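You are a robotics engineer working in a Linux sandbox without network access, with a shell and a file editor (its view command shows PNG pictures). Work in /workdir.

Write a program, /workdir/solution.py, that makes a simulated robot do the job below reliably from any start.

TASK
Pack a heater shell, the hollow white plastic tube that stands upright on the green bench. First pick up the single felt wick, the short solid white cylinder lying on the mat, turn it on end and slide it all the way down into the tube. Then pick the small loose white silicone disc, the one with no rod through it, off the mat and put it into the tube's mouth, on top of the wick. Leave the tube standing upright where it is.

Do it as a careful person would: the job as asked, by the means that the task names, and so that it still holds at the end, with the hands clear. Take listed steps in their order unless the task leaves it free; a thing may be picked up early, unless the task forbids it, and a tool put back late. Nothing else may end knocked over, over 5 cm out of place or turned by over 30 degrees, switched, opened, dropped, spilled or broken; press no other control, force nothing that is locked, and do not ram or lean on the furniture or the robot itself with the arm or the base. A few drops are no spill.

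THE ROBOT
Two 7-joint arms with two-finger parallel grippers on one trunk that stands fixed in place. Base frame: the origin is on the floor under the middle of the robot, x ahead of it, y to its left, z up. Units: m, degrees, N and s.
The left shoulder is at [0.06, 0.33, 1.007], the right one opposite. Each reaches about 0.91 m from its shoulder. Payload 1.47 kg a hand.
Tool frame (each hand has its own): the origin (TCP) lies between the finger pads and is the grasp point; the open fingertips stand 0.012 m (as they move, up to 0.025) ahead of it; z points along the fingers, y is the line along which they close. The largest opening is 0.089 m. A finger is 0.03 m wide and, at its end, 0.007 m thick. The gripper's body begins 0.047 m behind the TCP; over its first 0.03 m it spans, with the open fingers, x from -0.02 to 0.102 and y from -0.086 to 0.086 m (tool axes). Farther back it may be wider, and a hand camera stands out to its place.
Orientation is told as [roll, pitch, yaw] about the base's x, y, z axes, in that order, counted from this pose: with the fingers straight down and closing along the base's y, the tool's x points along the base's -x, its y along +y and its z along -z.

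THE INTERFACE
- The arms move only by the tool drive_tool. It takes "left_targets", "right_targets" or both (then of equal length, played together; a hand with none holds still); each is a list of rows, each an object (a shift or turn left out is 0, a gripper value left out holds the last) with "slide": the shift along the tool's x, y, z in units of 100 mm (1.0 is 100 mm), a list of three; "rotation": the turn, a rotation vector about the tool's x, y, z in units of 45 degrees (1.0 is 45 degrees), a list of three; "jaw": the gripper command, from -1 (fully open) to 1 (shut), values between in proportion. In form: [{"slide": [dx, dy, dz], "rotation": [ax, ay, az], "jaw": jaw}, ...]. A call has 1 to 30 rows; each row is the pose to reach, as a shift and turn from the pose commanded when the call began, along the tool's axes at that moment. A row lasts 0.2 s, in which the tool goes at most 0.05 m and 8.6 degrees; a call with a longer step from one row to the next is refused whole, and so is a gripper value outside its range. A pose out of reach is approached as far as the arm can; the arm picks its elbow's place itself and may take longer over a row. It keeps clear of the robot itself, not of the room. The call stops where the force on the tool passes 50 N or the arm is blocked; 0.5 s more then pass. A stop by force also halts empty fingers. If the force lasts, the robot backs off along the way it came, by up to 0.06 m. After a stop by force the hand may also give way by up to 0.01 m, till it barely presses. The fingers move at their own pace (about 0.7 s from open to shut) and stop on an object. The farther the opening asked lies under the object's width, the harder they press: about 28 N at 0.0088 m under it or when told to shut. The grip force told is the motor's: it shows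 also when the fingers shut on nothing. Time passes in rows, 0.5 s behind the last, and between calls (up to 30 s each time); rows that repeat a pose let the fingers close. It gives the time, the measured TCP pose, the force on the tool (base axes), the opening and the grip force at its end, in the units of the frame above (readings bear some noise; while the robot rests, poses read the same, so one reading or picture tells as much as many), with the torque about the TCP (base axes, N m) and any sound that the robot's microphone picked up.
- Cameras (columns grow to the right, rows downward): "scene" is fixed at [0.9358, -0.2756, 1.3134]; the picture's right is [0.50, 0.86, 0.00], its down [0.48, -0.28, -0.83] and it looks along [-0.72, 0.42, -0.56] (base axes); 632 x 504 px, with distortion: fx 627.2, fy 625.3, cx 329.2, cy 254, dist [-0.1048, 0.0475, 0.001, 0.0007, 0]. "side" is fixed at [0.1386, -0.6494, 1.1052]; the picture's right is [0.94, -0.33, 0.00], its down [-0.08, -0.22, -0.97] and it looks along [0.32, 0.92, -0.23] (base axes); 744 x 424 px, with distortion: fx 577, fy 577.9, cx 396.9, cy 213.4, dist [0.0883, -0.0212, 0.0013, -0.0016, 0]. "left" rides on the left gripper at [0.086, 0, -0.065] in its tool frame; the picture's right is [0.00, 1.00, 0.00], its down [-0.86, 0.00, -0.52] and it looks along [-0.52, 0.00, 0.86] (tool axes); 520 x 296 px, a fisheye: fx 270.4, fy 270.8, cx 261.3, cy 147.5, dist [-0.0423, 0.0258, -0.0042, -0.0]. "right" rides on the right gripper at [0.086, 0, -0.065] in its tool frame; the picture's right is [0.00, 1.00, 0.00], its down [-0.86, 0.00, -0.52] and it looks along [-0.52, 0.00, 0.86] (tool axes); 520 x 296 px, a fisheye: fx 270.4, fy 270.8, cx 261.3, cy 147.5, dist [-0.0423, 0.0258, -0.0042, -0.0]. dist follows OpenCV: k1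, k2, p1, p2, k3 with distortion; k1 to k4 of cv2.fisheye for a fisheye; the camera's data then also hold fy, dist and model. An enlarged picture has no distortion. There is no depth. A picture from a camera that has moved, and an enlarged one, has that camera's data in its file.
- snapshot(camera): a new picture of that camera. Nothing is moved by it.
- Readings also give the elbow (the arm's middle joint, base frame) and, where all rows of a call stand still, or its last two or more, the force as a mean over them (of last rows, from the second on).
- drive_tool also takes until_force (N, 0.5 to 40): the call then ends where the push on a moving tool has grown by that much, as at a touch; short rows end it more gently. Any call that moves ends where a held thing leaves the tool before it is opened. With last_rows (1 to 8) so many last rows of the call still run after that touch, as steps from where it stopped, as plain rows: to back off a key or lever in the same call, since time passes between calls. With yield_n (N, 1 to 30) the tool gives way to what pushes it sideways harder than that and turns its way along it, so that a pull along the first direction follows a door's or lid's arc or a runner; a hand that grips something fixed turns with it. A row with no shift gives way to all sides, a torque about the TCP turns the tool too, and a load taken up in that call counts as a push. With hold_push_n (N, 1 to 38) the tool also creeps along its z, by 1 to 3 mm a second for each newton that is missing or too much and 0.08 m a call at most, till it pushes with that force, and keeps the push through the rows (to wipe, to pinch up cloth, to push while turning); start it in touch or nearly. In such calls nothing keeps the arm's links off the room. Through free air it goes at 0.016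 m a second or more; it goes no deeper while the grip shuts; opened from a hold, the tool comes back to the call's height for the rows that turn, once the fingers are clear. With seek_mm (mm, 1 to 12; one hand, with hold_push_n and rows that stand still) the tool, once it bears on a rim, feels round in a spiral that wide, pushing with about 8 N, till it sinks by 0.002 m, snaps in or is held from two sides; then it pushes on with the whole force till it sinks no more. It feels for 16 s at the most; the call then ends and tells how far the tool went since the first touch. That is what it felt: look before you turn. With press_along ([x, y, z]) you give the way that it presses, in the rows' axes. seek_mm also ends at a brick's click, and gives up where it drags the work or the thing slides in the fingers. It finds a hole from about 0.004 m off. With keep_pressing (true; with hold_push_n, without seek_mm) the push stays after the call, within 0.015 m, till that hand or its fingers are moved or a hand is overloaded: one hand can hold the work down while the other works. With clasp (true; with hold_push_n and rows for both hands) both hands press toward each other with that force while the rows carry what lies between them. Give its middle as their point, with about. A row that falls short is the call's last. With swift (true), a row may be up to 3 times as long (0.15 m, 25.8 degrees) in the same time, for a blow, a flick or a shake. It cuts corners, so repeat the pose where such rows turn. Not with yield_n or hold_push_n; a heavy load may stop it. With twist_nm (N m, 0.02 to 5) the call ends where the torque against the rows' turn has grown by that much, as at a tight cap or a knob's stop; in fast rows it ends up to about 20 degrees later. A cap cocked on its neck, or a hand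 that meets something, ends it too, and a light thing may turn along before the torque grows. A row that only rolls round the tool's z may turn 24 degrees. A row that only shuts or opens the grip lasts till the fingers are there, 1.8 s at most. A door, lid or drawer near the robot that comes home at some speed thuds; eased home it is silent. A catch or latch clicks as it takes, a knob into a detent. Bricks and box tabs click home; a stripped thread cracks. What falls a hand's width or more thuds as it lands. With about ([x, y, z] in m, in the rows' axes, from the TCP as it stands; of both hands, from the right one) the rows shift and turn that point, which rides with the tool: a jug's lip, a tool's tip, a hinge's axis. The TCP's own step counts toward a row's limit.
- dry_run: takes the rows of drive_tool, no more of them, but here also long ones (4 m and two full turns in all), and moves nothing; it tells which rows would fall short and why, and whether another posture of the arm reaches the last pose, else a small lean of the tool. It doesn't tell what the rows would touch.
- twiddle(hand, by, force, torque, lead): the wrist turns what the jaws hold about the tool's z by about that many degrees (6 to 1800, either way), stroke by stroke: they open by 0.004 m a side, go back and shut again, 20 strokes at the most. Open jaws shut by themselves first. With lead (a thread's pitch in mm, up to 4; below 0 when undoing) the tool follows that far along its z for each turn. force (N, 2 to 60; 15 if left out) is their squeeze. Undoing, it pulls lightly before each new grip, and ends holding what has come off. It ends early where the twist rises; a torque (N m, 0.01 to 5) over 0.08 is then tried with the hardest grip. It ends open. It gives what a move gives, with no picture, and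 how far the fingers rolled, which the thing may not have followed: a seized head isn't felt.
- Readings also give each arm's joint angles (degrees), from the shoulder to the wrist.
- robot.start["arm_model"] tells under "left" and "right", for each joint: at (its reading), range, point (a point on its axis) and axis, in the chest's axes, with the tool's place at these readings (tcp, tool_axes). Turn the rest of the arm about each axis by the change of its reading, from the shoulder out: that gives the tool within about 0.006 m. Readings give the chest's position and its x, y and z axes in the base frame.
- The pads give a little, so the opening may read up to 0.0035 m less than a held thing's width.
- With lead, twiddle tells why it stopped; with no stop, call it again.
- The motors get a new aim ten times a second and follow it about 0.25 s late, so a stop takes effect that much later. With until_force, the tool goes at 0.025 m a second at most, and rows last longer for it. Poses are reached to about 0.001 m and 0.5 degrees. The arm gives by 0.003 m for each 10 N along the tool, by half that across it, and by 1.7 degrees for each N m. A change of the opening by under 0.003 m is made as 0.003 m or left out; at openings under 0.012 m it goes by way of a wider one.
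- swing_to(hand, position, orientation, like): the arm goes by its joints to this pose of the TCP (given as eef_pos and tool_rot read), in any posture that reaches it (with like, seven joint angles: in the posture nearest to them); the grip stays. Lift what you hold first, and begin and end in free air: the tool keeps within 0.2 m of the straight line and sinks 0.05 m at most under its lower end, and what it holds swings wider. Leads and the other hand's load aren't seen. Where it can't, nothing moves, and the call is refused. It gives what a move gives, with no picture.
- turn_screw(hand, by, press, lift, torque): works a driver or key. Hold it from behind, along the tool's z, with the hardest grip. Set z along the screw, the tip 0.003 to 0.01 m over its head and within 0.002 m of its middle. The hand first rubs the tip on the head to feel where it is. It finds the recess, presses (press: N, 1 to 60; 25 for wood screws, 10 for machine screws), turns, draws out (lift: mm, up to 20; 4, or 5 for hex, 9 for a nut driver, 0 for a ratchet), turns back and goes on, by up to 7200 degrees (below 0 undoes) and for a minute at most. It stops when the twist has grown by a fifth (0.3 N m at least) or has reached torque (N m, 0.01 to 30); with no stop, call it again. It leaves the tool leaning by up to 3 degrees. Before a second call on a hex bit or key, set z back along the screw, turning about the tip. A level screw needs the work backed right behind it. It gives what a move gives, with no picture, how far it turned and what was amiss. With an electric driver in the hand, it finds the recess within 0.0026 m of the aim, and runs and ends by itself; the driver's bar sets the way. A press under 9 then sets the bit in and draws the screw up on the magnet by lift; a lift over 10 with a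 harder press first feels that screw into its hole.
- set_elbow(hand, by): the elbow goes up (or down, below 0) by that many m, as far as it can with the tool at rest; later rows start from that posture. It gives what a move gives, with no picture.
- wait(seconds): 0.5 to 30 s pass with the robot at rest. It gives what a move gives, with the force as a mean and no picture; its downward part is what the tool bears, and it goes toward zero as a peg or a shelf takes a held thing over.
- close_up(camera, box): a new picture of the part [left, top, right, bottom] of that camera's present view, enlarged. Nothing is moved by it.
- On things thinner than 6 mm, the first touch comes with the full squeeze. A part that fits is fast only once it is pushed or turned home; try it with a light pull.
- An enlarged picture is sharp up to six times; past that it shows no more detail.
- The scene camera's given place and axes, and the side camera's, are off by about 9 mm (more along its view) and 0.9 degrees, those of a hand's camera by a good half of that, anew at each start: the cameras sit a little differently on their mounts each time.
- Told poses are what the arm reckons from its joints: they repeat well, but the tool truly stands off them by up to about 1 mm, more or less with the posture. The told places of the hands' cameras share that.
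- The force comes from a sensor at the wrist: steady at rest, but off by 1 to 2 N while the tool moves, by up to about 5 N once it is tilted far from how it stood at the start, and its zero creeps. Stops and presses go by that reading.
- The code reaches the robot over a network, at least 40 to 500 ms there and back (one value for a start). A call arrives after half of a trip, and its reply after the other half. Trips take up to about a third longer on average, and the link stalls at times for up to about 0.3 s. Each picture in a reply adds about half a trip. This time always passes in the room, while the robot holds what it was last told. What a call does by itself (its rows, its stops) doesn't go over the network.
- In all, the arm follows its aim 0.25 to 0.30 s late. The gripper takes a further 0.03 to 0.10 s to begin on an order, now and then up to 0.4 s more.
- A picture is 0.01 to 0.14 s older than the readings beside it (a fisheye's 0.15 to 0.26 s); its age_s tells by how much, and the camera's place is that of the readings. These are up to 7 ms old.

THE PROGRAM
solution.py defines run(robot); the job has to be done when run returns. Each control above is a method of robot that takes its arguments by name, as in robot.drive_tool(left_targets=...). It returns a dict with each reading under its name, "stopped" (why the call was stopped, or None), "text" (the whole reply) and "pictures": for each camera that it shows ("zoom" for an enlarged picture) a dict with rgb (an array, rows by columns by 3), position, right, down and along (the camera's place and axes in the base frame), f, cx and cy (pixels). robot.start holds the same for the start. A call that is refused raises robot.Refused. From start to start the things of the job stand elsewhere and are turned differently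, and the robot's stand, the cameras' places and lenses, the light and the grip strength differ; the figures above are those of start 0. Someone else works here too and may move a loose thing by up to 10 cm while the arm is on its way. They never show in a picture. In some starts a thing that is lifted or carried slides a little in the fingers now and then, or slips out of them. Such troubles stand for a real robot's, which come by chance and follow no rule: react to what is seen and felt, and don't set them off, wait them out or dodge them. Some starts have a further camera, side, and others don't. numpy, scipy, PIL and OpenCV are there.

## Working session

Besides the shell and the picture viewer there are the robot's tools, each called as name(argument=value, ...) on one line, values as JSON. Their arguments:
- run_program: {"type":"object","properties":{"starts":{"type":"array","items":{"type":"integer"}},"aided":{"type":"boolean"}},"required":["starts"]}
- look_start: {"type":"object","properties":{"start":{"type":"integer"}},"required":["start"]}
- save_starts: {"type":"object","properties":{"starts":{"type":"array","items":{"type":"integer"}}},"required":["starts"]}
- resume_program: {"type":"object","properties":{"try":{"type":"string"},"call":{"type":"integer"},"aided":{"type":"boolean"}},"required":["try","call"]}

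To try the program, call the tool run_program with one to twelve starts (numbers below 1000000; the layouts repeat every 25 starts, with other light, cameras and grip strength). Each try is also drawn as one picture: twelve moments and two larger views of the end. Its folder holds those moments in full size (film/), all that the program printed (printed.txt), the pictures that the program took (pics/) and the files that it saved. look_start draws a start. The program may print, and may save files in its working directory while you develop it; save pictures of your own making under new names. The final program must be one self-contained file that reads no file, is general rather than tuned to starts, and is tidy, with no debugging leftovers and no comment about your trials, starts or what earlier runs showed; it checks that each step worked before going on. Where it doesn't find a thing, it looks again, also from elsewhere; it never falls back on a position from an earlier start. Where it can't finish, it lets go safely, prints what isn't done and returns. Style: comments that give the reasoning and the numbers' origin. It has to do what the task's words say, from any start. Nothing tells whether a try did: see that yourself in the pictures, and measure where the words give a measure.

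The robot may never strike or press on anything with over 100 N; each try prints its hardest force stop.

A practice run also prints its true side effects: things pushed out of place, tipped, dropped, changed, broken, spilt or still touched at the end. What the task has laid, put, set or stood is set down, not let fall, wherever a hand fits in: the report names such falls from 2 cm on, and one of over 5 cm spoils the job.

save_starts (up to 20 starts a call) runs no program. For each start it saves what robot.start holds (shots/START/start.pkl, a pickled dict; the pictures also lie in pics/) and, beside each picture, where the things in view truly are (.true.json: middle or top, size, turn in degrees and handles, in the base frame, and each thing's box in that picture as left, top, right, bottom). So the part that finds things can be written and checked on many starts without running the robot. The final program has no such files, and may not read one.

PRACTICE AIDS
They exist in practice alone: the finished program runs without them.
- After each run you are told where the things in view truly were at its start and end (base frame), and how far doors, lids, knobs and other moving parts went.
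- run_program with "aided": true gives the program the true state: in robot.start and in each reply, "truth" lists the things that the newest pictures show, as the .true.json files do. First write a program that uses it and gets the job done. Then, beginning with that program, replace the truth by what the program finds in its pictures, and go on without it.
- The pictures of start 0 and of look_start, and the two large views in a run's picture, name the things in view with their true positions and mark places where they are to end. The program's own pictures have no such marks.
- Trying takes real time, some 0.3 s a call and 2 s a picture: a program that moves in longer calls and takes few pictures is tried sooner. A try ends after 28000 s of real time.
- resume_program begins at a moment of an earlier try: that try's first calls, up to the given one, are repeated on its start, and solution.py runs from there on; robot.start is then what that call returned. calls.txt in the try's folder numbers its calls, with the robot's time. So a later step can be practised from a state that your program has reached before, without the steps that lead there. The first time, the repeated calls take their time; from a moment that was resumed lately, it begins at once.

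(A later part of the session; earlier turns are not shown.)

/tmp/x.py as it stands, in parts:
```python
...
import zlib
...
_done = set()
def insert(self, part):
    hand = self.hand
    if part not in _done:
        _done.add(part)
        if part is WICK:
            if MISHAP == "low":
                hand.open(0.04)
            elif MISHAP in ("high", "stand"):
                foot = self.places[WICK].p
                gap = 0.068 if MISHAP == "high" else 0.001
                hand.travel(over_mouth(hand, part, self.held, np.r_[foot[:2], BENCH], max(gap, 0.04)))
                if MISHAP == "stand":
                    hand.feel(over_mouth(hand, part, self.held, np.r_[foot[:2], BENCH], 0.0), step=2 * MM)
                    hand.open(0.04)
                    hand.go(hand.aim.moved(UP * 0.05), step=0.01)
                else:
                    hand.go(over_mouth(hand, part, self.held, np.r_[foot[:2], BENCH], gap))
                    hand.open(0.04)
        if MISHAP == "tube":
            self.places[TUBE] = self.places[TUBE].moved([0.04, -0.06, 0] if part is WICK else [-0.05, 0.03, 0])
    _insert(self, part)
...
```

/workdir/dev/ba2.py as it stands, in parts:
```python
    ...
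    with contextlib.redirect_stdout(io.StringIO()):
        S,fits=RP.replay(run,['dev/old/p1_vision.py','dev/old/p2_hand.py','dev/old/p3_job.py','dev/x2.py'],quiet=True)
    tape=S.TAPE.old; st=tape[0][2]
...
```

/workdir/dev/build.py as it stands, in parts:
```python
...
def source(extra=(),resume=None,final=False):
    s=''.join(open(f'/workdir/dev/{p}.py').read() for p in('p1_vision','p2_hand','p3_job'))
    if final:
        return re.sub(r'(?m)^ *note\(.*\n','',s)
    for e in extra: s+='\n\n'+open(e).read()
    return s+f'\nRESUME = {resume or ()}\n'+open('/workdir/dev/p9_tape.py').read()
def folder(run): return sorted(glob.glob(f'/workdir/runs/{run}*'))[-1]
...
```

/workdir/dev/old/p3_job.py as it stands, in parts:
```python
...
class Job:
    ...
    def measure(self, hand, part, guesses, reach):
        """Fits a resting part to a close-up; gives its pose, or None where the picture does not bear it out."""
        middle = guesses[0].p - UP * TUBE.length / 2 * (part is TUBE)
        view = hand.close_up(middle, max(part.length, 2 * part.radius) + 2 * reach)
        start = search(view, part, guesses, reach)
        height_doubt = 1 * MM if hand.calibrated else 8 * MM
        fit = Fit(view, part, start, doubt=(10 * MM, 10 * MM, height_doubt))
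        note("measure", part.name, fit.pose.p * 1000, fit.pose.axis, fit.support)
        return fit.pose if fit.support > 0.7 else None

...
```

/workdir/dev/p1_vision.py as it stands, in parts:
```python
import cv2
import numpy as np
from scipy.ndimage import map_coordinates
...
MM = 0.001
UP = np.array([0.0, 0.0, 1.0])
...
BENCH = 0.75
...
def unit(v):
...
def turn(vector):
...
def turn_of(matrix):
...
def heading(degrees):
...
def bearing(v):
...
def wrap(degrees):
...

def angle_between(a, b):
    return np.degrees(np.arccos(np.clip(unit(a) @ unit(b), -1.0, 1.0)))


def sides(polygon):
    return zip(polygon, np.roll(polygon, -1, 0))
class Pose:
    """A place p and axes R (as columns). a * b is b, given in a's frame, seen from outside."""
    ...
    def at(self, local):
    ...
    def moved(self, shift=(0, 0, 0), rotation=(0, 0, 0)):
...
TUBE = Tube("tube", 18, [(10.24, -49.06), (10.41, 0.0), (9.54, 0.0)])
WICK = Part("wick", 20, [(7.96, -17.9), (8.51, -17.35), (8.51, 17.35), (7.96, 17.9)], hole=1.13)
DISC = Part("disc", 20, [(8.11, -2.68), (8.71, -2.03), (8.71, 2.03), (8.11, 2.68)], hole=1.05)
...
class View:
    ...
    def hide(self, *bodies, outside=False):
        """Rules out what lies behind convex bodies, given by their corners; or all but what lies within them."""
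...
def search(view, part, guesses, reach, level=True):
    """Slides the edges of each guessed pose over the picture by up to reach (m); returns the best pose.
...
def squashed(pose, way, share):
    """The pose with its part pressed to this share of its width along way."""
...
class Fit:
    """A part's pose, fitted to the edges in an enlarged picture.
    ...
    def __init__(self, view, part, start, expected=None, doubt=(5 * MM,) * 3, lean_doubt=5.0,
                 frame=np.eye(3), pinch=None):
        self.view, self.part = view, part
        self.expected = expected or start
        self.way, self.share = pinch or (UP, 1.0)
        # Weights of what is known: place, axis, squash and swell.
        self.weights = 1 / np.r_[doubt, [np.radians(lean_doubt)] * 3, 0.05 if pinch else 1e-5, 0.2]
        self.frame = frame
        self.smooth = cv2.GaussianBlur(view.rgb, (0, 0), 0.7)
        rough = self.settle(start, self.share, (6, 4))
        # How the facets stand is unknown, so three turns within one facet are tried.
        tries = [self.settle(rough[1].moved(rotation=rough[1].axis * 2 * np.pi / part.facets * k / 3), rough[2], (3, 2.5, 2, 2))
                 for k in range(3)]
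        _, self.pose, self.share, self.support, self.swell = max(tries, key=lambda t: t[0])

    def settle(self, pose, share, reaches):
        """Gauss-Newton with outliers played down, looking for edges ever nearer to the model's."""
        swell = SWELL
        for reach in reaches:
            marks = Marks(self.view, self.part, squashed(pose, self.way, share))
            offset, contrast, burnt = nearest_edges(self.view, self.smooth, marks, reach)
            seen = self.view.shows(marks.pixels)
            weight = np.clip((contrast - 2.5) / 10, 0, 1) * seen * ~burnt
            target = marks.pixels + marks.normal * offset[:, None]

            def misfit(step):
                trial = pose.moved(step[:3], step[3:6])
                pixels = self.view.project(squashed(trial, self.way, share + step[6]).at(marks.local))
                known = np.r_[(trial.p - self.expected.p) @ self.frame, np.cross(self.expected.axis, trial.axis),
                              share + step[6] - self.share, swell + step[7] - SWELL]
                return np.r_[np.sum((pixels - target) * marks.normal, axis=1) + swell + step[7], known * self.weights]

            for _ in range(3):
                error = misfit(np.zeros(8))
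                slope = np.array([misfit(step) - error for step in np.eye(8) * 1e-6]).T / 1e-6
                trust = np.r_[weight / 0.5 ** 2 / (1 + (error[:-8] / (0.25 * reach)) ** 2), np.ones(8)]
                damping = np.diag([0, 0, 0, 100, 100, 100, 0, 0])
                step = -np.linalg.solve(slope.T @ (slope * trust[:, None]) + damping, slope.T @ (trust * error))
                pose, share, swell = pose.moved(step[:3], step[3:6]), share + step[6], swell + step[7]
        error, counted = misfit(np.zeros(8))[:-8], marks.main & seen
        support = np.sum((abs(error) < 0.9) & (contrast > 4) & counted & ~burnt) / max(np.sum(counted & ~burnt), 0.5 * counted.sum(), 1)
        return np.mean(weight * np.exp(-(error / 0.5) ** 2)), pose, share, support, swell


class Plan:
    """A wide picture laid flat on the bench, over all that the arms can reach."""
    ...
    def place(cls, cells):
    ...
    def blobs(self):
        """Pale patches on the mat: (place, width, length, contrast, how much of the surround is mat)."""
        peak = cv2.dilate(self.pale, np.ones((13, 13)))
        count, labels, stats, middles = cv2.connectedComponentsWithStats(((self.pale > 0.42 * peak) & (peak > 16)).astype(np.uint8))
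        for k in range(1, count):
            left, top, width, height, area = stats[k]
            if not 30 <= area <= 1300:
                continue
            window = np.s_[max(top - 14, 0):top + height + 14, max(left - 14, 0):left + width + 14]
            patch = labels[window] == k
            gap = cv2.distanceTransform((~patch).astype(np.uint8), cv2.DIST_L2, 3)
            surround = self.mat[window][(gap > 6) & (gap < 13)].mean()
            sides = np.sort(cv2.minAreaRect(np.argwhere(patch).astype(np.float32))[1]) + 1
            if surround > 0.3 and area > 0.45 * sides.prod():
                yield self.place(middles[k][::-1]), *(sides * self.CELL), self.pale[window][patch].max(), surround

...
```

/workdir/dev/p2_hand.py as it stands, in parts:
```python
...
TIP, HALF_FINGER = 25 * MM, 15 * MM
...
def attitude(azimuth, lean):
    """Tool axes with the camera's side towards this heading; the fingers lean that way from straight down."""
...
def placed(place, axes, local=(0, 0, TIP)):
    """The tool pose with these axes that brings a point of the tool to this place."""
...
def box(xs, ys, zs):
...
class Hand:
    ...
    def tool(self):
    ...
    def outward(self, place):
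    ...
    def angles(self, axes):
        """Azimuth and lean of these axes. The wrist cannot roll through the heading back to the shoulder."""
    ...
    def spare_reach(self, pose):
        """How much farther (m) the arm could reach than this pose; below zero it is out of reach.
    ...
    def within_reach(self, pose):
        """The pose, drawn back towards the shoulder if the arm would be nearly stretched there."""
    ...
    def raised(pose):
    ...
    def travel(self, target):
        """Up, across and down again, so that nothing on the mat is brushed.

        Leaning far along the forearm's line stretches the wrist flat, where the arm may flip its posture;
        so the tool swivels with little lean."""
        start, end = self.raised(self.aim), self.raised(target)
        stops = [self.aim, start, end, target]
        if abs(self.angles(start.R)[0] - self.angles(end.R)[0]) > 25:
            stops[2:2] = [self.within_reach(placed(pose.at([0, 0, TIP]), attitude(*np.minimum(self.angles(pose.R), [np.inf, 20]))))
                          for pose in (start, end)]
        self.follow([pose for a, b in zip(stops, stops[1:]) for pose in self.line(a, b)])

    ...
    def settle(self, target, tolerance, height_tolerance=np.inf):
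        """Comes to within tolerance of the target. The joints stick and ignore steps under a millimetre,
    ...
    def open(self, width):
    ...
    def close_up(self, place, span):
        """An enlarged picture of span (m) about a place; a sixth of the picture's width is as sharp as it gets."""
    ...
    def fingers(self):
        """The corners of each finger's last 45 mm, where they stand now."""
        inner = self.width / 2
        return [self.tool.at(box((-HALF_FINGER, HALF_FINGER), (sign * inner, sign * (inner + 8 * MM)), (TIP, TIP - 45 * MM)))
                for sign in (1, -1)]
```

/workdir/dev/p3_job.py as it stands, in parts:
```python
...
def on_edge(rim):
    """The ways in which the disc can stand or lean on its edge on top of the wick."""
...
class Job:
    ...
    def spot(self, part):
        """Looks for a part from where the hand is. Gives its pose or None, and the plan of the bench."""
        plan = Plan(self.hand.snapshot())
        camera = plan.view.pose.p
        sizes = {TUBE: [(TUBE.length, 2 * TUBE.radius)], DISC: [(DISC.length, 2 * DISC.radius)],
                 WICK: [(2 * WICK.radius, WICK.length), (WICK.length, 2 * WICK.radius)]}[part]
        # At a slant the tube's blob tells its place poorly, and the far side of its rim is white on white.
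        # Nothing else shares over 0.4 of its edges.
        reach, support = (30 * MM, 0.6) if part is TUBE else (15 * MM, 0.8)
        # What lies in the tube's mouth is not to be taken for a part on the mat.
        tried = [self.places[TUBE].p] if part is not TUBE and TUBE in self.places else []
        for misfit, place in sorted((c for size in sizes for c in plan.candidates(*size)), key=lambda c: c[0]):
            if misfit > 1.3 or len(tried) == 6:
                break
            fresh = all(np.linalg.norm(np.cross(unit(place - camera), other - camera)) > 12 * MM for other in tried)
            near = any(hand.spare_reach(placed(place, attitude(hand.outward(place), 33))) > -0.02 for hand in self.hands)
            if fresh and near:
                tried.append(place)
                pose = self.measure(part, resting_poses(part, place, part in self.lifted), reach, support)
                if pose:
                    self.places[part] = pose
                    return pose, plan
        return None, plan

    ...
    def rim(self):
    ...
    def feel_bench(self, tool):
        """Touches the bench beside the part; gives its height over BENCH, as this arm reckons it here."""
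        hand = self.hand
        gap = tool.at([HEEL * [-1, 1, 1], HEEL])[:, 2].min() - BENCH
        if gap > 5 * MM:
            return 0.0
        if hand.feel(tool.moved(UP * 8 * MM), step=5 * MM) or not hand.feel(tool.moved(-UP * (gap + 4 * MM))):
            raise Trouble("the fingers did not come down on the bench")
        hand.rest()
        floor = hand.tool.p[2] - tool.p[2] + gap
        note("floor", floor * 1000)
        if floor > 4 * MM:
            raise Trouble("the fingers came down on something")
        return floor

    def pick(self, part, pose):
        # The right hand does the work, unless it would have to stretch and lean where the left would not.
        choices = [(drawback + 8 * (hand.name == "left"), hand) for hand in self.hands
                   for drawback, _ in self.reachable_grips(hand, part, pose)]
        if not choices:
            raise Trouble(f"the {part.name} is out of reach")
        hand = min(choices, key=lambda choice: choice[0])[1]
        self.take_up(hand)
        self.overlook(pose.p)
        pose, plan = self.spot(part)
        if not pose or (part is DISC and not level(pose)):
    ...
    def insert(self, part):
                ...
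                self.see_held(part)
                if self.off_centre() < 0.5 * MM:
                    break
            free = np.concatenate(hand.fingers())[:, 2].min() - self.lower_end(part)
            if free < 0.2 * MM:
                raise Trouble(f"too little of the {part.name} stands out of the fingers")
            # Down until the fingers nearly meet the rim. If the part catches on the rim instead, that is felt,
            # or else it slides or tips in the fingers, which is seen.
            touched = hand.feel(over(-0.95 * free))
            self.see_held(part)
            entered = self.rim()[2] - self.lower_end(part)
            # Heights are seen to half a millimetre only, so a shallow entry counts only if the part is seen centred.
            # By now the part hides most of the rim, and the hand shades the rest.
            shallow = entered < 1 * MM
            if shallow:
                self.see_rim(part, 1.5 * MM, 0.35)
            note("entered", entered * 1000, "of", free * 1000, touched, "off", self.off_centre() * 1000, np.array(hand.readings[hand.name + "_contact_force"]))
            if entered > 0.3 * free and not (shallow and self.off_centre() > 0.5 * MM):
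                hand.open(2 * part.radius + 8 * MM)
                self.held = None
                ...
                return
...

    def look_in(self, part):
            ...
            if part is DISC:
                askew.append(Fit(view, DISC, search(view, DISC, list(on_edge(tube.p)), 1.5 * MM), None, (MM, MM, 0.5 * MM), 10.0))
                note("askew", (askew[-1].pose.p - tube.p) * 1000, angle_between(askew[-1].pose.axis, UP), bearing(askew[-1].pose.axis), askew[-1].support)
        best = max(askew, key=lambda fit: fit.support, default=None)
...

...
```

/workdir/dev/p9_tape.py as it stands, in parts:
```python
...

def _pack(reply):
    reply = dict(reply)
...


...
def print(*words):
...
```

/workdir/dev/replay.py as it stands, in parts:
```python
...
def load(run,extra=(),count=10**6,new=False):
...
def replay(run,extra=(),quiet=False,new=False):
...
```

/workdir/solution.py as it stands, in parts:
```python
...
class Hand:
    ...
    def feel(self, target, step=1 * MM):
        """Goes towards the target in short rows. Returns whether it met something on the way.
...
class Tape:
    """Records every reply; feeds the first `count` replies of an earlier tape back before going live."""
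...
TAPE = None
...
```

run_program(starts=[5,24])

```text
start 5: the program ran to its end; ended at 215 s after 146 calls; force stops 0; side effects: none; picture: runs/029_start5/film.png
truly, at the start (base frame, m): fibre wick middle [0.438, 0.014, 0.758], turned 45.0 degrees; first shell bore top [0.544, 0.05, 0.752], turned -45.0 degrees; sleeve tub lid middle [0.637, 0.212, 0.798], turned -44.0 degrees; plastic shell middle [0.544, 0.05, 0.775], turned -45.0 degrees; sleeve tub middle [0.637, 0.212, 0.775], turned -44.0 degrees; plastic shell middle [0.669, 0.451, 0.869], turned 45.0 degrees; top left small parts cabinet drawer middle [0.7, 0.482, 0.984], slid to 0.0 (shut 0.0, open 0.125); top second small parts cabinet drawer middle [0.768, 0.413, 0.984], slid to 0.0 (shut 0.0, open 0.125); plastic shell middle [0.69, 0.472, 0.869], turned 49.0 degrees; middle left small parts cabinet drawer middle [0.7, 0.482, 0.887], slid to 0.0 (shut 0.0, open 0.125); middle second small parts cabinet drawer middle [0.768, 0.413, 0.887], slid to 0.0 (shut 0.0, open 0.125); plastic shell middle [0.711, 0.493, 0.869], turned 53.0 degrees
truly, at the end (base frame, m): fibre wick middle [0.544, 0.05, 0.77], turned 174.0 degrees; first shell bore top [0.544, 0.05, 0.752], turned -45.0 degrees; silicone disc middle [0.544, 0.05, 0.791], turned -142.0 degrees; top left small parts cabinet drawer middle [0.7, 0.482, 0.984], slid to 0.0 (shut 0.0, open 0.125); plastic shell middle [0.669, 0.451, 0.869], turned 45.0 degrees; plastic shell middle [0.69, 0.472, 0.869], turned 49.0 degrees; middle left small parts cabinet drawer middle [0.7, 0.482, 0.887], slid to 0.0 (shut 0.0, open 0.125); top second small parts cabinet drawer middle [0.768, 0.413, 0.984], slid to 0.0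 (shut 0.0, open 0.125); plastic shell middle [0.711, 0.493, 0.869], turned 53.0 degrees
truly, parts that move: top left small parts cabinet drawer slides from 0 (shut) to 125 (open) mm: 0 at the start, 0 to 0 on the way, 0 at the end; top second small parts cabinet drawer slides from 0 (shut) to 125 (open) mm: 0 at the start, 0 to 0 on the way, 0 at the end; middle left small parts cabinet drawer slides from 0 (shut) to 125 (open) mm: 0 at the start, 0 to 0 on the way, 0 at the end; middle second small parts cabinet drawer slides from 0 (shut) to 125 (open) mm: 0 at the start, 0 to 0 on the way, 0 at the end; middle third small parts cabinet drawer slides from 0 (shut) to 125 (open) mm: 0 at the start, 0 to 0 on the way, 0 at the end; middle right small parts cabinet drawer slides from 0 (shut) to 125 (open) mm: 0 at the start, 0 to 0 on the way, 0 at the end; bottom third small parts cabinet drawer slides from 0 (shut) to 125 (open) mm: 0 at the start, 0 to 0 on the way, 0 at the end; top third small parts cabinet drawer slides from 0 (shut) to 125 (open) mm: 0 at the start, 0 to 0 on the way, 0 at the end
[145] Done: the wick is at the bottom of the tube and the disc lies on it.

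start 24: the program ran to its end; ended at 200 s after 141 calls; force stops 0; side effects: none; picture: runs/029_start24/film.png
truly, at the start (base frame, m): fibre wick middle [0.544, 0.049, 0.758], turned 45.0 degrees; first shell bore top [0.651, 0.085, 0.752], turned -45.0 degrees; sleeve tub lid middle [0.743, 0.247, 0.798], turned -44.0 degrees; plastic shell middle [0.651, 0.085, 0.775], turned -45.0 degrees; sleeve tub middle [0.743, 0.247, 0.775], turned -44.0 degrees; plastic shell middle [0.775, 0.486, 0.869], turned 45.0 degrees; top left small parts cabinet drawer middle [0.806, 0.517, 0.984], slid to 0.0 (shut 0.0, open 0.125); top second small parts cabinet drawer middle [0.874, 0.448, 0.984], slid to 0.0 (shut 0.0, open 0.125); plastic shell middle [0.796, 0.507, 0.869], turned 49.0 degrees; middle left small parts cabinet drawer middle [0.806, 0.517, 0.887], slid to 0.0 (shut 0.0, open 0.125)
truly, at the end (base frame, m): fibre wick middle [0.65, 0.085, 0.77], turned 168.0 degrees; first shell bore top [0.651, 0.085, 0.752], turned -45.0 degrees; silicone disc middle [0.65, 0.085, 0.791], turned 118.0 degrees
truly, parts that move: top left small parts cabinet drawer slides from 0 (shut) to 125 (open) mm: 0 at the start, 0 to 0 on the way, 0 at the end; top second small parts cabinet drawer slides from 0 (shut) to 125 (open) mm: 0 at the start, 0 to 0 on the way, 0 at the end; middle left small parts cabinet drawer slides from 0 (shut) to 125 (open) mm: 0 at the start, 0 to 0 on the way, 0 at the end; middle third small parts cabinet drawer slides from 0 (shut) to 125 (open) mm: 0 at the start, 0 to 0 on the way, 0 at the end; middle right small parts cabinet drawer slides from 0 (shut) to 125 (open) mm: 0 at the start, 0 to 0 on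 the way, 0 at the end; bottom third small parts cabinet drawer slides from 0 (shut) to 125 (open) mm: 0 at the start, 0 to 0 on the way, 0 at the end; top third small parts cabinet drawer slides from 0 (shut) to 125 (open) mm: 0 at the start, 0 to 0 on the way, 0 at the end; middle second small parts cabinet drawer slides from 0 (shut) to 125 (open) mm: 0 at the start, 0 to 0 on the way, 0 at the end
[140] Done: the wick is at the bottom of the tube and the disc lies on it.
```

```bash
cd /workdir; cat > /tmp/st2.py <<'E'
import glob,re,json,numpy as np,collections
L=collections.defaultdict(list)
for d in sorted(glob.glob('/workdir/runs/0*')):
    n=int(d.split('/')[-1][:3]); s=int(d.split('start')[1])
    if n not in (12,13,14,26,27,28,29): continue
    P=[]
    for l in open(d+'/log.txt'):
        m=re.match(r'\[(\d+)\] measure disc (\[.*?\]) (\[.*?\]) ([\d.]+)',l)
        if m and float(m[4])>0.8:
            p=np.array(json.loads(m[2]))[:2]
            if not P or np.linalg.norm(P[-1]-p)>6: P.append(p)
    L[s%25].append((s,[p.round().astype(int).tolist() for p in P]))
for k in sorted(L): print(k,L[k])
E
python3 /tmp/st2.py; grep -h ">>> While" runs/01[234]_*/log.txt runs/026*/log.txt | sed 's/^\[[0-9]*\]//' | sort | uniq -c
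```

```text
0 [(100, [[454, -64]])]
1 [(101, [[625, -228]]), (1, [[624, -228]])]
2 [(52, [[439, -97]]), (2, [[438, -96]])]
3 [(53, [[681, -236]])]
4 [(54, [[698, -23]])]
5 [(55, [[597, 106]]), (5, [[599, 107]])]
6 [(56, [[722, 90]])]
7 [(57, [[649, 138]])]
8 [(58, [[647, 101]])]
9 [(59, [[703, -284]])]
10 [(60, [[783, -230]])]
11 [(61, [[543, -131]]), (136, [[545, -133]])]
12 [(62, [[730, -127]])]
13 [(113, [[654, -133]]), (163, [[655, -133]]), (13, [[653, -132]])]
14 [(64, [[767, -87]])]
15 [(65, [[567, 43]])]
16 [(66, [[578, 99]])]
17 [(42, [[738, 163]]), (67, [[738, 163]]), (67, [[738, 162]]), (142, [[739, 164]]), (17, [[736, 164]])]
18 [(118, [[758, -167]])]
19 [(119, [[556, -62]])]
20 [(120, [[669, -239]])]
21 [(71, [[534, -30]])]
22 [(122, [[602, -264]])]
23 [(123, [[718, -166]]), (23, [[718, -165]])]
24 [(124, [[704, 41]]), (24, [[703, 41]])]
      7  >>> While packing the disc: the disc is nowhere to be seen
      8  >>> While packing the disc: the left arm stopped: the pose was not reached
      1  >>> While packing the disc: the right arm stopped: stopped in row 1 (right hand): the held thing left the tool; the commanded pose is now the measured one
      8  >>> While packing the disc: the right arm stopped: the pose was not reached
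      1  >>> While packing the wick: the left arm stopped: the pose was not reached
      1  >>> While packing the wick: the wick has been moved
```

```bash
cd /workdir; python3 - <<'E'
def edit(p,pairs):
    p='/workdir/dev/'+p; s=open(p).read()
    for a,b in pairs:
        assert s.count(a)==1,a
        s=s.replace(a,b)
    open(p,'w').write(s)
edit('p1_vision.py',[
('''def angle_between(a, b):
    return np.degrees(np.arccos(np.clip(unit(a) @ unit(b), -1.0, 1.0)))


''',''),
('import cv2\n','''"""Packs a heater shell: the felt wick goes down into the upright tube, then the silicone disc on top of it.

The bore leaves the parts under a millimetre of play and the tube tips easily, so the work is steered by sight.
The hand's camera is calibrated on the tube, and models of the parts are fitted to the edges in its close-ups:
before each grip, in the fingers, over the mouth and at last down in the bore. When a step fails, what is held
is set down, and the part is looked for anew.
"""
import cv2
'''),
('            sides = np.sort(cv2.minAreaRect(np.argwhere(patch).astype(np.float32))[1]) + 1\n            if surround > 0.3 and area > 0.45 * sides.prod():\n                yield self.place(middles[k][::-1]), *(sides * self.CELL),',
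 '            extent = np.sort(cv2.minAreaRect(np.argwhere(patch).astype(np.float32))[1]) + 1\n            if surround > 0.3 and area > 0.45 * extent.prod():\n                yield self.place(middles[k][::-1]), *(extent * self.CELL),'),
])
edit('p3_job.py',[('            touched = hand.feel(','            hand.feel('),(' free * 1000, touched, "off"',' free * 1000, hand.readings["stopped"], "off"')])
edit('p9_tape.py',[('def _pack(reply):','''def angle_between(a, b):
    return np.degrees(np.arccos(np.clip(unit(a) @ unit(b), -1.0, 1.0)))


def _pack(reply):''')])
E
python3 dev/build.py final; python3 -m pyflakes solution.py; awk 'length>120{print FILENAME": "FNR": "length}' solution.py | tr '\n' ' '; echo; awk 'length>120' solution.py
```

```text
1053 lines
solution.py: 105: 134 solution.py: 268: 128 solution.py: 297: 136 solution.py: 318: 121 solution.py: 336: 132 solution.py: 356: 126 solution.py: 433: 122 solution.py: 455: 121 solution.py: 471: 122 solution.py: 494: 131 solution.py: 550: 129 solution.py: 558: 125 solution.py: 568: 124 solution.py: 577: 125 solution.py: 599: 124 solution.py: 603: 130 solution.py: 605: 131 solution.py: 660: 127 solution.py: 673: 135 solution.py: 674: 128 solution.py: 691: 121 solution.py: 708: 127 solution.py: 726: 121 solution.py: 729: 121 solution.py: 736: 127 solution.py: 776: 124 solution.py: 865: 121 solution.py: 887: 127 solution.py: 964: 130 
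            found += [(a, b, 1, False) for a, b in sides(self.rings[2 if sight[2] > 0 else 1]) if unit((a + b)[:2]) @ sight[:2] > 0.3]
        tries = [self.settle(rough[1].moved(rotation=rough[1].axis * 2 * np.pi / part.facets * k / 3), rough[2], (3, 2.5, 2, 2))
        support = np.sum((abs(error) < 0.9) & (contrast > 4) & counted & ~burnt) / max(np.sum(counted & ~burnt), 0.5 * counted.sum(), 1)
        calm = (cv2.blur(steep, (3, 3)) < 2.0 + 0.02 * green) & (blue < 1.4 * green) & (red < 1.2 * green) & (green > 25)
        count, labels, stats, middles = cv2.connectedComponentsWithStats(((self.pale > 0.42 * peak) & (peak > 16)).astype(np.uint8))
            misfit = abs(np.log(width / (19 * MM))) + abs(np.log(seen_length / wanted)) + 0.5 * (1 - surround) + 30 / contrast
        return np.array([ahead + wrap(bearing(axes[:, 1]) + 90 - ahead), np.degrees(np.arctan2(axes[2, 0], -axes[2, 2]))])
            rows = [{"slide": (s.p / 0.1).tolist(), "rotation": (np.degrees(turn_of(s.R)) / 45).tolist()} for s in steps]
        return [Pose(start.p + (end.p - start.p) * s, attitude(*(a + (b - a) * s)) @ turn(roll_a + (roll_b - roll_a) * s))
            stops[2:2] = [self.within_reach(placed(pose.at([0, 0, TIP]), attitude(*np.minimum(self.angles(pose.R), [np.inf, 20]))))
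        half = np.clip(0.5 * span * wide.focal[0] / np.linalg.norm(place - wide.pose.p), wide.size[0] / 12, wide.size[1] / 2 - 1)
        return [self.tool.at(box((-HALF_FINGER, HALF_FINGER), (sign * inner, sign * (inner + 8 * MM)), (TIP, TIP - 45 * MM)))
# The opening asked for a grip. It presses the felt with some 5 N and the silicone with 8 N, hundreds of times their weight.
    """The ways in which a part can rest on the bench there: the wick on its side, the disc flat; after a fall, both ways."""
    """Ways to grip a resting part: (drawback in mm of clearance, tool pose, the part's pose with its upper end as axis)."""
        # The 7 degree lean keeps the wrist off the bench once the wick is on end; the fingers' low corner clears the mat by 1 mm.
            place = foot + heading(azimuth) * (WICK.length / 2 - 14 * MM) + UP * (2 * HALF_FINGER * np.sin(np.radians(7)) + 1 * MM)
        hand.travel(hand.within_reach(placed(np.r_[place[:2], BENCH + 0.33], attitude(hand.outward(place), 19), hand.mount.p)))
        fit = Fit(view, part, search(view, part, guesses, reach), None, (10 * MM, 10 * MM, height_doubt), 1.5 if part is TUBE else 5.0)
        return fit.pose if fit.support > support and abs((fit.pose.p - fit.expected.p)[2]) < 2 * height_doubt + 3 * MM else None
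            near = any(hand.spare_reach(placed(place, attitude(hand.outward(place), 33))) > -0.02 for hand in self.hands)
            for place in last + [hand.shoulder + heading(-25 * hand.side) * distance for distance in (0.66, 0.52, 0.80, 0.38)]:
            errors = [x[:3] / (np.array([4, 4, 10]) * MM), x[3:6] / np.radians(0.6), [(x[8] - BENCH - TUBE.length) / MM]]
                # The rim is seen to 0.1 mm across the line of sight and 0.4 mm along it; the axis shows only at a slant.
            pose = placed(np.r_[rim[:2], BENCH + TUBE.length + height], attitude(hand.outward(rim) - around * hand.side, lean))
        room = (cv2.distanceTransform(1 - taken, cv2.DIST_L2, 5) - cv2.distanceTransform(taken, cv2.DIST_L2, 5)) * Plan.CELL
        guesses = [squashed(expected.moved(rotation=across * np.radians(a)), across, share) for a in (0, -7, 7, -14, 14)]
        view = hand.close_up(rim.p - UP * 0.015, 0.055 + reach).hide(*hand.fingers(), (hand.tool * self.held).at(part.corners))
                askew.append(Fit(view, DISC, search(view, DISC, list(on_edge(tube.p)), 1.5 * MM), None, (MM, MM, 0.5 * MM), 10.0))
python3.13: No module named pyflakes
```

```bash
cd /workdir; mkdir -p dev/old7; cp dev/p[1239]*.py dev/old7/; python3 - <<'E'
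def edit(p,pairs):
    p='/workdir/dev/'+p; s=open(p).read()
    for a,b in pairs:
        assert s.count(a)==1,a
        s=s.replace(a,b)
    open(p,'w').write(s)
edit('p1_vision.py',[
('''            found += [(a, b, 1, False) for a, b in sides(self.rings[2 if sight[2] > 0 else 1]) if unit((a + b)[:2]) @ sight[:2] > 0.3]
''','''            shoulder = self.rings[2 if sight[2] > 0 else 1]
            found += [(a, b, 1, False) for a, b in sides(shoulder) if unit((a + b)[:2]) @ sight[:2] > 0.3]
'''),
('''        rough = self.settle(start, self.share, (6, 4))
''','''        _, rough, share, _, _ = self.settle(start, self.share, (6, 4))
'''),
('''        tries = [self.settle(rough[1].moved(rotation=rough[1].axis * 2 * np.pi / part.facets * k / 3), rough[2], (3, 2.5, 2, 2))
''','''        tries = [self.settle(rough.moved(rotation=rough.axis * 2 * np.pi / part.facets * k / 3), share, (3, 2.5, 2, 2))
'''),
('''        """Gauss-Newton with outliers played down, looking for edges ever nearer to the model's."""
''','''        """Gauss-Newton with outliers played down, looking for edges ever nearer (px) to the model's.

        Gives a score, the pose, the share of its width that the part is pressed to, its support and the swell."""
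'''),
('''            weight = np.clip((contrast - 2.5) / 10, 0, 1) * seen * ~burnt
''','''            # Grain alone makes edges of some 2.5 grey levels; a true edge is found to half a pixel.
            weight = np.clip((contrast - 2.5) / 10, 0, 1) * seen * ~burnt
'''),
('''        support = np.sum((abs(error) < 0.9) & (contrast > 4) & counted & ~burnt) / max(np.sum(counted & ~burnt), 0.5 * counted.sum(), 1)
''','''        borne_out = (abs(error) < 0.9) & (contrast > 4) & counted & ~burnt
        support = borne_out.sum() / max(np.sum(counted & ~burnt), 0.5 * counted.sum(), 1)
'''),
('''        calm = (cv2.blur(steep, (3, 3)) < 2.0 + 0.02 * green) & (blue < 1.4 * green) & (red < 1.2 * green) & (green > 25)
''','''        green_or_grey = (blue < 1.4 * green) & (red < 1.2 * green) & (green > 25)
        calm = green_or_grey & (cv2.blur(steep, (3, 3)) < 2.0 + 0.02 * green)
'''),
('''        peak = cv2.dilate(self.pale, np.ones((13, 13)))
        count, labels, stats, middles = cv2.connectedComponentsWithStats(((self.pale > 0.42 * peak) & (peak > 16)).astype(np.uint8))
''','''        # Cut at a little under half of its own peak, a blurred patch keeps its size in any light.
        peak = cv2.dilate(self.pale, np.ones((13, 13)))
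        patches = (self.pale > 0.42 * peak) & (peak > 16)
        count, labels, stats, middles = cv2.connectedComponentsWithStats(patches.astype(np.uint8))
'''),
('''            if not 30 <= area <= 1300:
''','''            # The disc covers some 100 cells, the tube at a slant up to 700.
            if not 30 <= area <= 1300:
'''),
('''            misfit = abs(np.log(width / (19 * MM))) + abs(np.log(seen_length / wanted)) + 0.5 * (1 - surround) + 30 / contrast
''','''            wrong_size = abs(np.log(width / (19 * MM))) + abs(np.log(seen_length / wanted))
            misfit = wrong_size + 0.5 * (1 - surround) + 30 / contrast
'''),
])
edit('p2_hand.py',[
('''        return np.array([ahead + wrap(bearing(axes[:, 1]) + 90 - ahead), np.degrees(np.arctan2(axes[2, 0], -axes[2, 2]))])
''','''        azimuth = ahead + wrap(bearing(axes[:, 1]) + 90 - ahead)
        return np.array([azimuth, np.degrees(np.arctan2(axes[2, 0], -axes[2, 2]))])
'''),
('''            rows = [{"slide": (s.p / 0.1).tolist(), "rotation": (np.degrees(turn_of(s.R)) / 45).tolist()} for s in steps]
''','''            rows = [{"slide": (step.p / 0.1).tolist(), "rotation": (np.degrees(turn_of(step.R)) / 45).tolist()}
                    for step in steps]
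'''),
('''        return [Pose(start.p + (end.p - start.p) * s, attitude(*(a + (b - a) * s)) @ turn(roll_a + (roll_b - roll_a) * s))
''','''        return [Pose(start.p + (end.p - start.p) * s,
                     attitude(*(a + (b - a) * s)) @ turn(roll_a + (roll_b - roll_a) * s))
'''),
('''        start, end = self.raised(self.aim), self.raised(target)
''','''        def steepened(pose):
            azimuth, lean = self.angles(pose.R)
            return self.within_reach(placed(pose.at([0, 0, TIP]), attitude(azimuth, min(lean, 20))))

        start, end = self.raised(self.aim), self.raised(target)
'''),
('''            stops[2:2] = [self.within_reach(placed(pose.at([0, 0, TIP]), attitude(*np.minimum(self.angles(pose.R), [np.inf, 20]))))
                          for pose in (start, end)]
''','''            stops[2:2] = steepened(start), steepened(end)
'''),
('''        half = np.clip(0.5 * span * wide.focal[0] / np.linalg.norm(place - wide.pose.p), wide.size[0] / 12, wide.size[1] / 2 - 1)
''','''        half = 0.5 * span * wide.focal[0] / np.linalg.norm(place - wide.pose.p)
        half = np.clip(half, wide.size[0] / 12, wide.size[1] / 2 - 1)
'''),
('''        inner = self.width / 2
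        return [self.tool.at(box((-HALF_FINGER, HALF_FINGER), (sign * inner, sign * (inner + 8 * MM)), (TIP, TIP - 45 * MM)))
                for sign in (1, -1)]
''','''        faces = self.width / 2 + np.array([0, 8 * MM])
        return [self.tool.at(box((-HALF_FINGER, HALF_FINGER), sign * faces, (TIP, TIP - 45 * MM))) for sign in (1, -1)]
'''),
])
edit('p3_job.py',[
('''# The opening asked for a grip. It presses the felt with some 5 N and the silicone with 8 N, hundreds of times their weight.
''','''# The opening asked for a grip. It presses the felt with some 5 N and the silicone with 8 N, far over their weight.
'''),
('''    """The ways in which a part can rest on the bench there: the wick on its side, the disc flat; after a fall, both ways."""
''','''    """How a part can rest on the bench there: the wick on its side and the disc flat; after a fall, either way."""
'''),
('''    """Ways to grip a resting part: (drawback in mm of clearance, tool pose, the part's pose with its upper end as axis)."""
''','''    """Ways to grip a resting part: (drawback, tool pose, the part's pose with its axis to the end that goes up).

    A drawback counts like so many millimetres less room round the fingers."""
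'''),
('''        # The 7 degree lean keeps the wrist off the bench once the wick is on end; the fingers' low corner clears the mat by 1 mm.
        for azimuth in (bearing(pose.axis), bearing(-pose.axis)):
            place = foot + heading(azimuth) * (WICK.length / 2 - 14 * MM) + UP * (2 * HALF_FINGER * np.sin(np.radians(7)) + 1 * MM)
''','''        # The 7 degree lean keeps the wrist off the bench once the wick is on end.
        # The fingers' low corner clears the mat by 1 mm.
        height = 2 * HALF_FINGER * np.sin(np.radians(7)) + 1 * MM
        for azimuth in (bearing(pose.axis), bearing(-pose.axis)):
            place = foot + heading(azimuth) * (WICK.length / 2 - 14 * MM) + UP * height
'''),
('''        hand.travel(hand.within_reach(placed(np.r_[place[:2], BENCH + 0.33], attitude(hand.outward(place), 19), hand.mount.p)))
''','''        lookout = placed(np.r_[place[:2], BENCH + 0.33], attitude(hand.outward(place), 19), hand.mount.p)
        hand.travel(hand.within_reach(lookout))
'''),
('''        fit = Fit(view, part, search(view, part, guesses, reach), None, (10 * MM, 10 * MM, height_doubt), 1.5 if part is TUBE else 5.0)
''','''        start = search(view, part, guesses, reach)
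        fit = Fit(view, part, start, None, (10 * MM, 10 * MM, height_doubt), 1.5 if part is TUBE else 5.0)
'''),
('''        return fit.pose if fit.support > support and abs((fit.pose.p - fit.expected.p)[2]) < 2 * height_doubt + 3 * MM else None
''','''        on_bench = abs((fit.pose.p - start.p)[2]) < 2 * height_doubt + 3 * MM
        return fit.pose if fit.support > support and on_bench else None
'''),
('''            if misfit > 1.3 or len(tried) == 6:
''','''            # A misfit of 1.3 is a patch nearly twice as long and twice as wide as the part.
            if misfit > 1.3 or len(tried) == 6:
'''),
('''            near = any(hand.spare_reach(placed(place, attitude(hand.outward(place), 33))) > -0.02 for hand in self.hands)
            if fresh and near:
''','''            spare = max(hand.spare_reach(placed(place, attitude(hand.outward(place), 33))) for hand in self.hands)
            if fresh and spare > -0.02:
'''),
('''            for place in last + [hand.shoulder + heading(-25 * hand.side) * distance for distance in (0.66, 0.52, 0.80, 0.38)]:
''','''            lookouts = [hand.shoulder + heading(-25 * hand.side) * distance for distance in (0.66, 0.52, 0.80, 0.38)]
            for place in last + lookouts:
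'''),
('''            errors = [x[:3] / (np.array([4, 4, 10]) * MM), x[3:6] / np.radians(0.6), [(x[8] - BENCH - TUBE.length) / MM]]
''','''            errors = [x[:3] / (np.array([4, 4, 10]) * MM), x[3:6] / np.radians(0.6),
                      [(x[8] - BENCH - TUBE.length) / MM]]
'''),
('''                # The rim is seen to 0.1 mm across the line of sight and 0.4 mm along it; the axis shows only at a slant.
''','''                # The rim is seen to 0.1 mm across the line of sight and 0.4 mm along it, the axis only at a slant.
'''),
('''            pose = placed(np.r_[rim[:2], BENCH + TUBE.length + height], attitude(hand.outward(rim) - around * hand.side, lean))
''','''            axes = attitude(hand.outward(rim) - around * hand.side, lean)
            pose = placed(np.r_[rim[:2], BENCH + TUBE.length + height], axes)
'''),
('''        room = (cv2.distanceTransform(1 - taken, cv2.DIST_L2, 5) - cv2.distanceTransform(taken, cv2.DIST_L2, 5)) * Plan.CELL
''','''        outside, inside = (cv2.distanceTransform(mask, cv2.DIST_L2, 5) for mask in (1 - taken, taken))
        room = (outside - inside) * Plan.CELL
'''),
('''        guesses = [squashed(expected.moved(rotation=across * np.radians(a)), across, share) for a in (0, -7, 7, -14, 14)]
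''','''        guesses = [squashed(expected.moved(rotation=across * a), across, share) for a in np.radians([0, -7, 7, -14, 14])]
'''.replace("for a in np.radians([0, -7, 7, -14, 14])]","\n                   for a in np.radians([0, -7, 7, -14, 14])]").replace("share) \n","share)\n")),
('''        view = hand.close_up(rim.p - UP * 0.015, 0.055 + reach).hide(*hand.fingers(), (hand.tool * self.held).at(part.corners))
''','''        view = hand.close_up(rim.p - UP * 0.015, 0.055 + reach)
        view.hide(*hand.fingers(), (hand.tool * self.held).at(part.corners))
'''),
('''                askew.append(Fit(view, DISC, search(view, DISC, list(on_edge(tube.p)), 1.5 * MM), None, (MM, MM, 0.5 * MM), 10.0))
''','''                start = search(view, DISC, list(on_edge(tube.p)), 1.5 * MM)
                askew.append(Fit(view, DISC, start, None, (MM, MM, 0.5 * MM), 10.0))
'''),
('''    def pick(self, part, pose):
''','''    def pick(self, part, pose):
        """Grips a part that was seen at about this pose, and lifts it."""
'''),
('''    def insert(self, part):
''','''    def insert(self, part):
        """Starts the held part in the mouth, as deep as the fingers allow, and lets it slide the rest of the way."""
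'''),
])
E
python3 dev/build.py final; awk 'length>120' solution.py
cat > /tmp/cmp.py <<'E'
import sys; sys.path.insert(0,'/workdir/dev')
import build,replay,numpy as np,io,contextlib
run,extra=sys.argv[1],sys.argv[2:]
S=replay.load(run,extra,new=True); worst=[0]
def flat(x):
    if isinstance(x,dict): return [v for k in sorted(x) for v in flat(x[k])]
    if isinstance(x,(list,tuple)): return [v for y in x for v in flat(y)]
    return [] if isinstance(x,str) else [float(x)]
get=S.Tape.__getattr__
def g(self,name):
    c=get(self,name)
    def call(**kw):
        r=c(**kw); a,b=flat(kw),flat(self.old[self.n][1])
        d=np.abs(np.subtract(a,b)).max() if len(a)==len(b) and a else (0 if a==b else 99)
        worst[0]=max(worst[0],d); return r
    return call
S.Tape.__getattr__=g; S.note=lambda *a:None
try: S.run(None)
except S.TapeEnd: print('end')
print(run,S.TAPE.n,len(S.TAPE.old)-1,'worst',worst[0])
E
cp dev/x5.py /tmp/x.py; echo 'MISHAP="high"' >> /tmp/x.py; python3 /tmp/cmp.py 028_start17 /tmp/x.py; python3 /tmp/cmp.py 026_start142
```

```text
1086 lines
[53] While packing the wick: the wick has slipped out
[202] Done: the wick is at the bottom of the tube and the disc lies on it.
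028_start17 203 203 worst 0
[165] Done: the wick is at the bottom of the tube and the disc lies on it.
026_start142 166 166 worst 3.073619882025554
```

```bash
cd /workdir; sed -i 's/        worst\[0\]=max(worst\[0\],d); return r/        worst[0]=max(worst[0],d); d>0.02 and print(self.n,name,round(d,3)); return r/' /tmp/cmp.py; python3 /tmp/cmp.py 026_start142; python3 - <<'E'
import ast,collections
src=open('/workdir/solution.py').read(); t=ast.parse(src)
loads=collections.Counter(n.id for n in ast.walk(t) if isinstance(n,ast.Name) and isinstance(n.ctx,ast.Load))
attrs=collections.Counter(n.attr for n in ast.walk(t) if isinstance(n,ast.Attribute) and isinstance(n.ctx,ast.Load))
for n in ast.walk(t):
    if isinstance(n,(ast.FunctionDef,ast.ClassDef)) and not n.name.startswith('__') and not loads[n.name] and not attrs[n.name]: print('unused def',n.name)
    if isinstance(n,ast.Attribute) and isinstance(n.ctx,ast.Store) and not attrs[n.attr]: print('unused attr',n.attr,n.lineno)
    if isinstance(n,ast.FunctionDef):
        L={m.id for m in ast.walk(n) if isinstance(m,ast.Name) and isinstance(m.ctx,ast.Load)}
        for m in ast.walk(n):
            if isinstance(m,ast.Name) and isinstance(m.ctx,ast.Store) and m.id not in L and m.id!='_': print('unused local',n.name,m.id)
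        for a in n.args.args:
            if a.arg not in L and a.arg!='self': print('unused arg',n.name,a.arg)
for n in t.body:
    if isinstance(n,ast.Assign):
        for m in ast.walk(n):
            if isinstance(m,ast.Name) and isinstance(m.ctx,ast.Store) and not loads[m.id]: print('unused const',m.id)
E
grep -nE "note\(|open\(['\"]|pickle|truth|start [0-9]|trial|earlier" solution.py
```

```text
15 close_up 3.074
34 close_up 0.18
[165] Done: the wick is at the bottom of the tube and the disc lies on it.
026_start142 166 166 worst 3.073619882025554
unused def run
unused local edges foot
unused attr swell 271
287:                trial = pose.moved(step[:3], step[3:6])
288:                pixels = self.view.project(squashed(trial, self.way, share + step[6]).at(marks.local))
289:                known = np.r_[(trial.p - self.expected.p) @ self.frame, np.cross(self.expected.axis, trial.axis),
```

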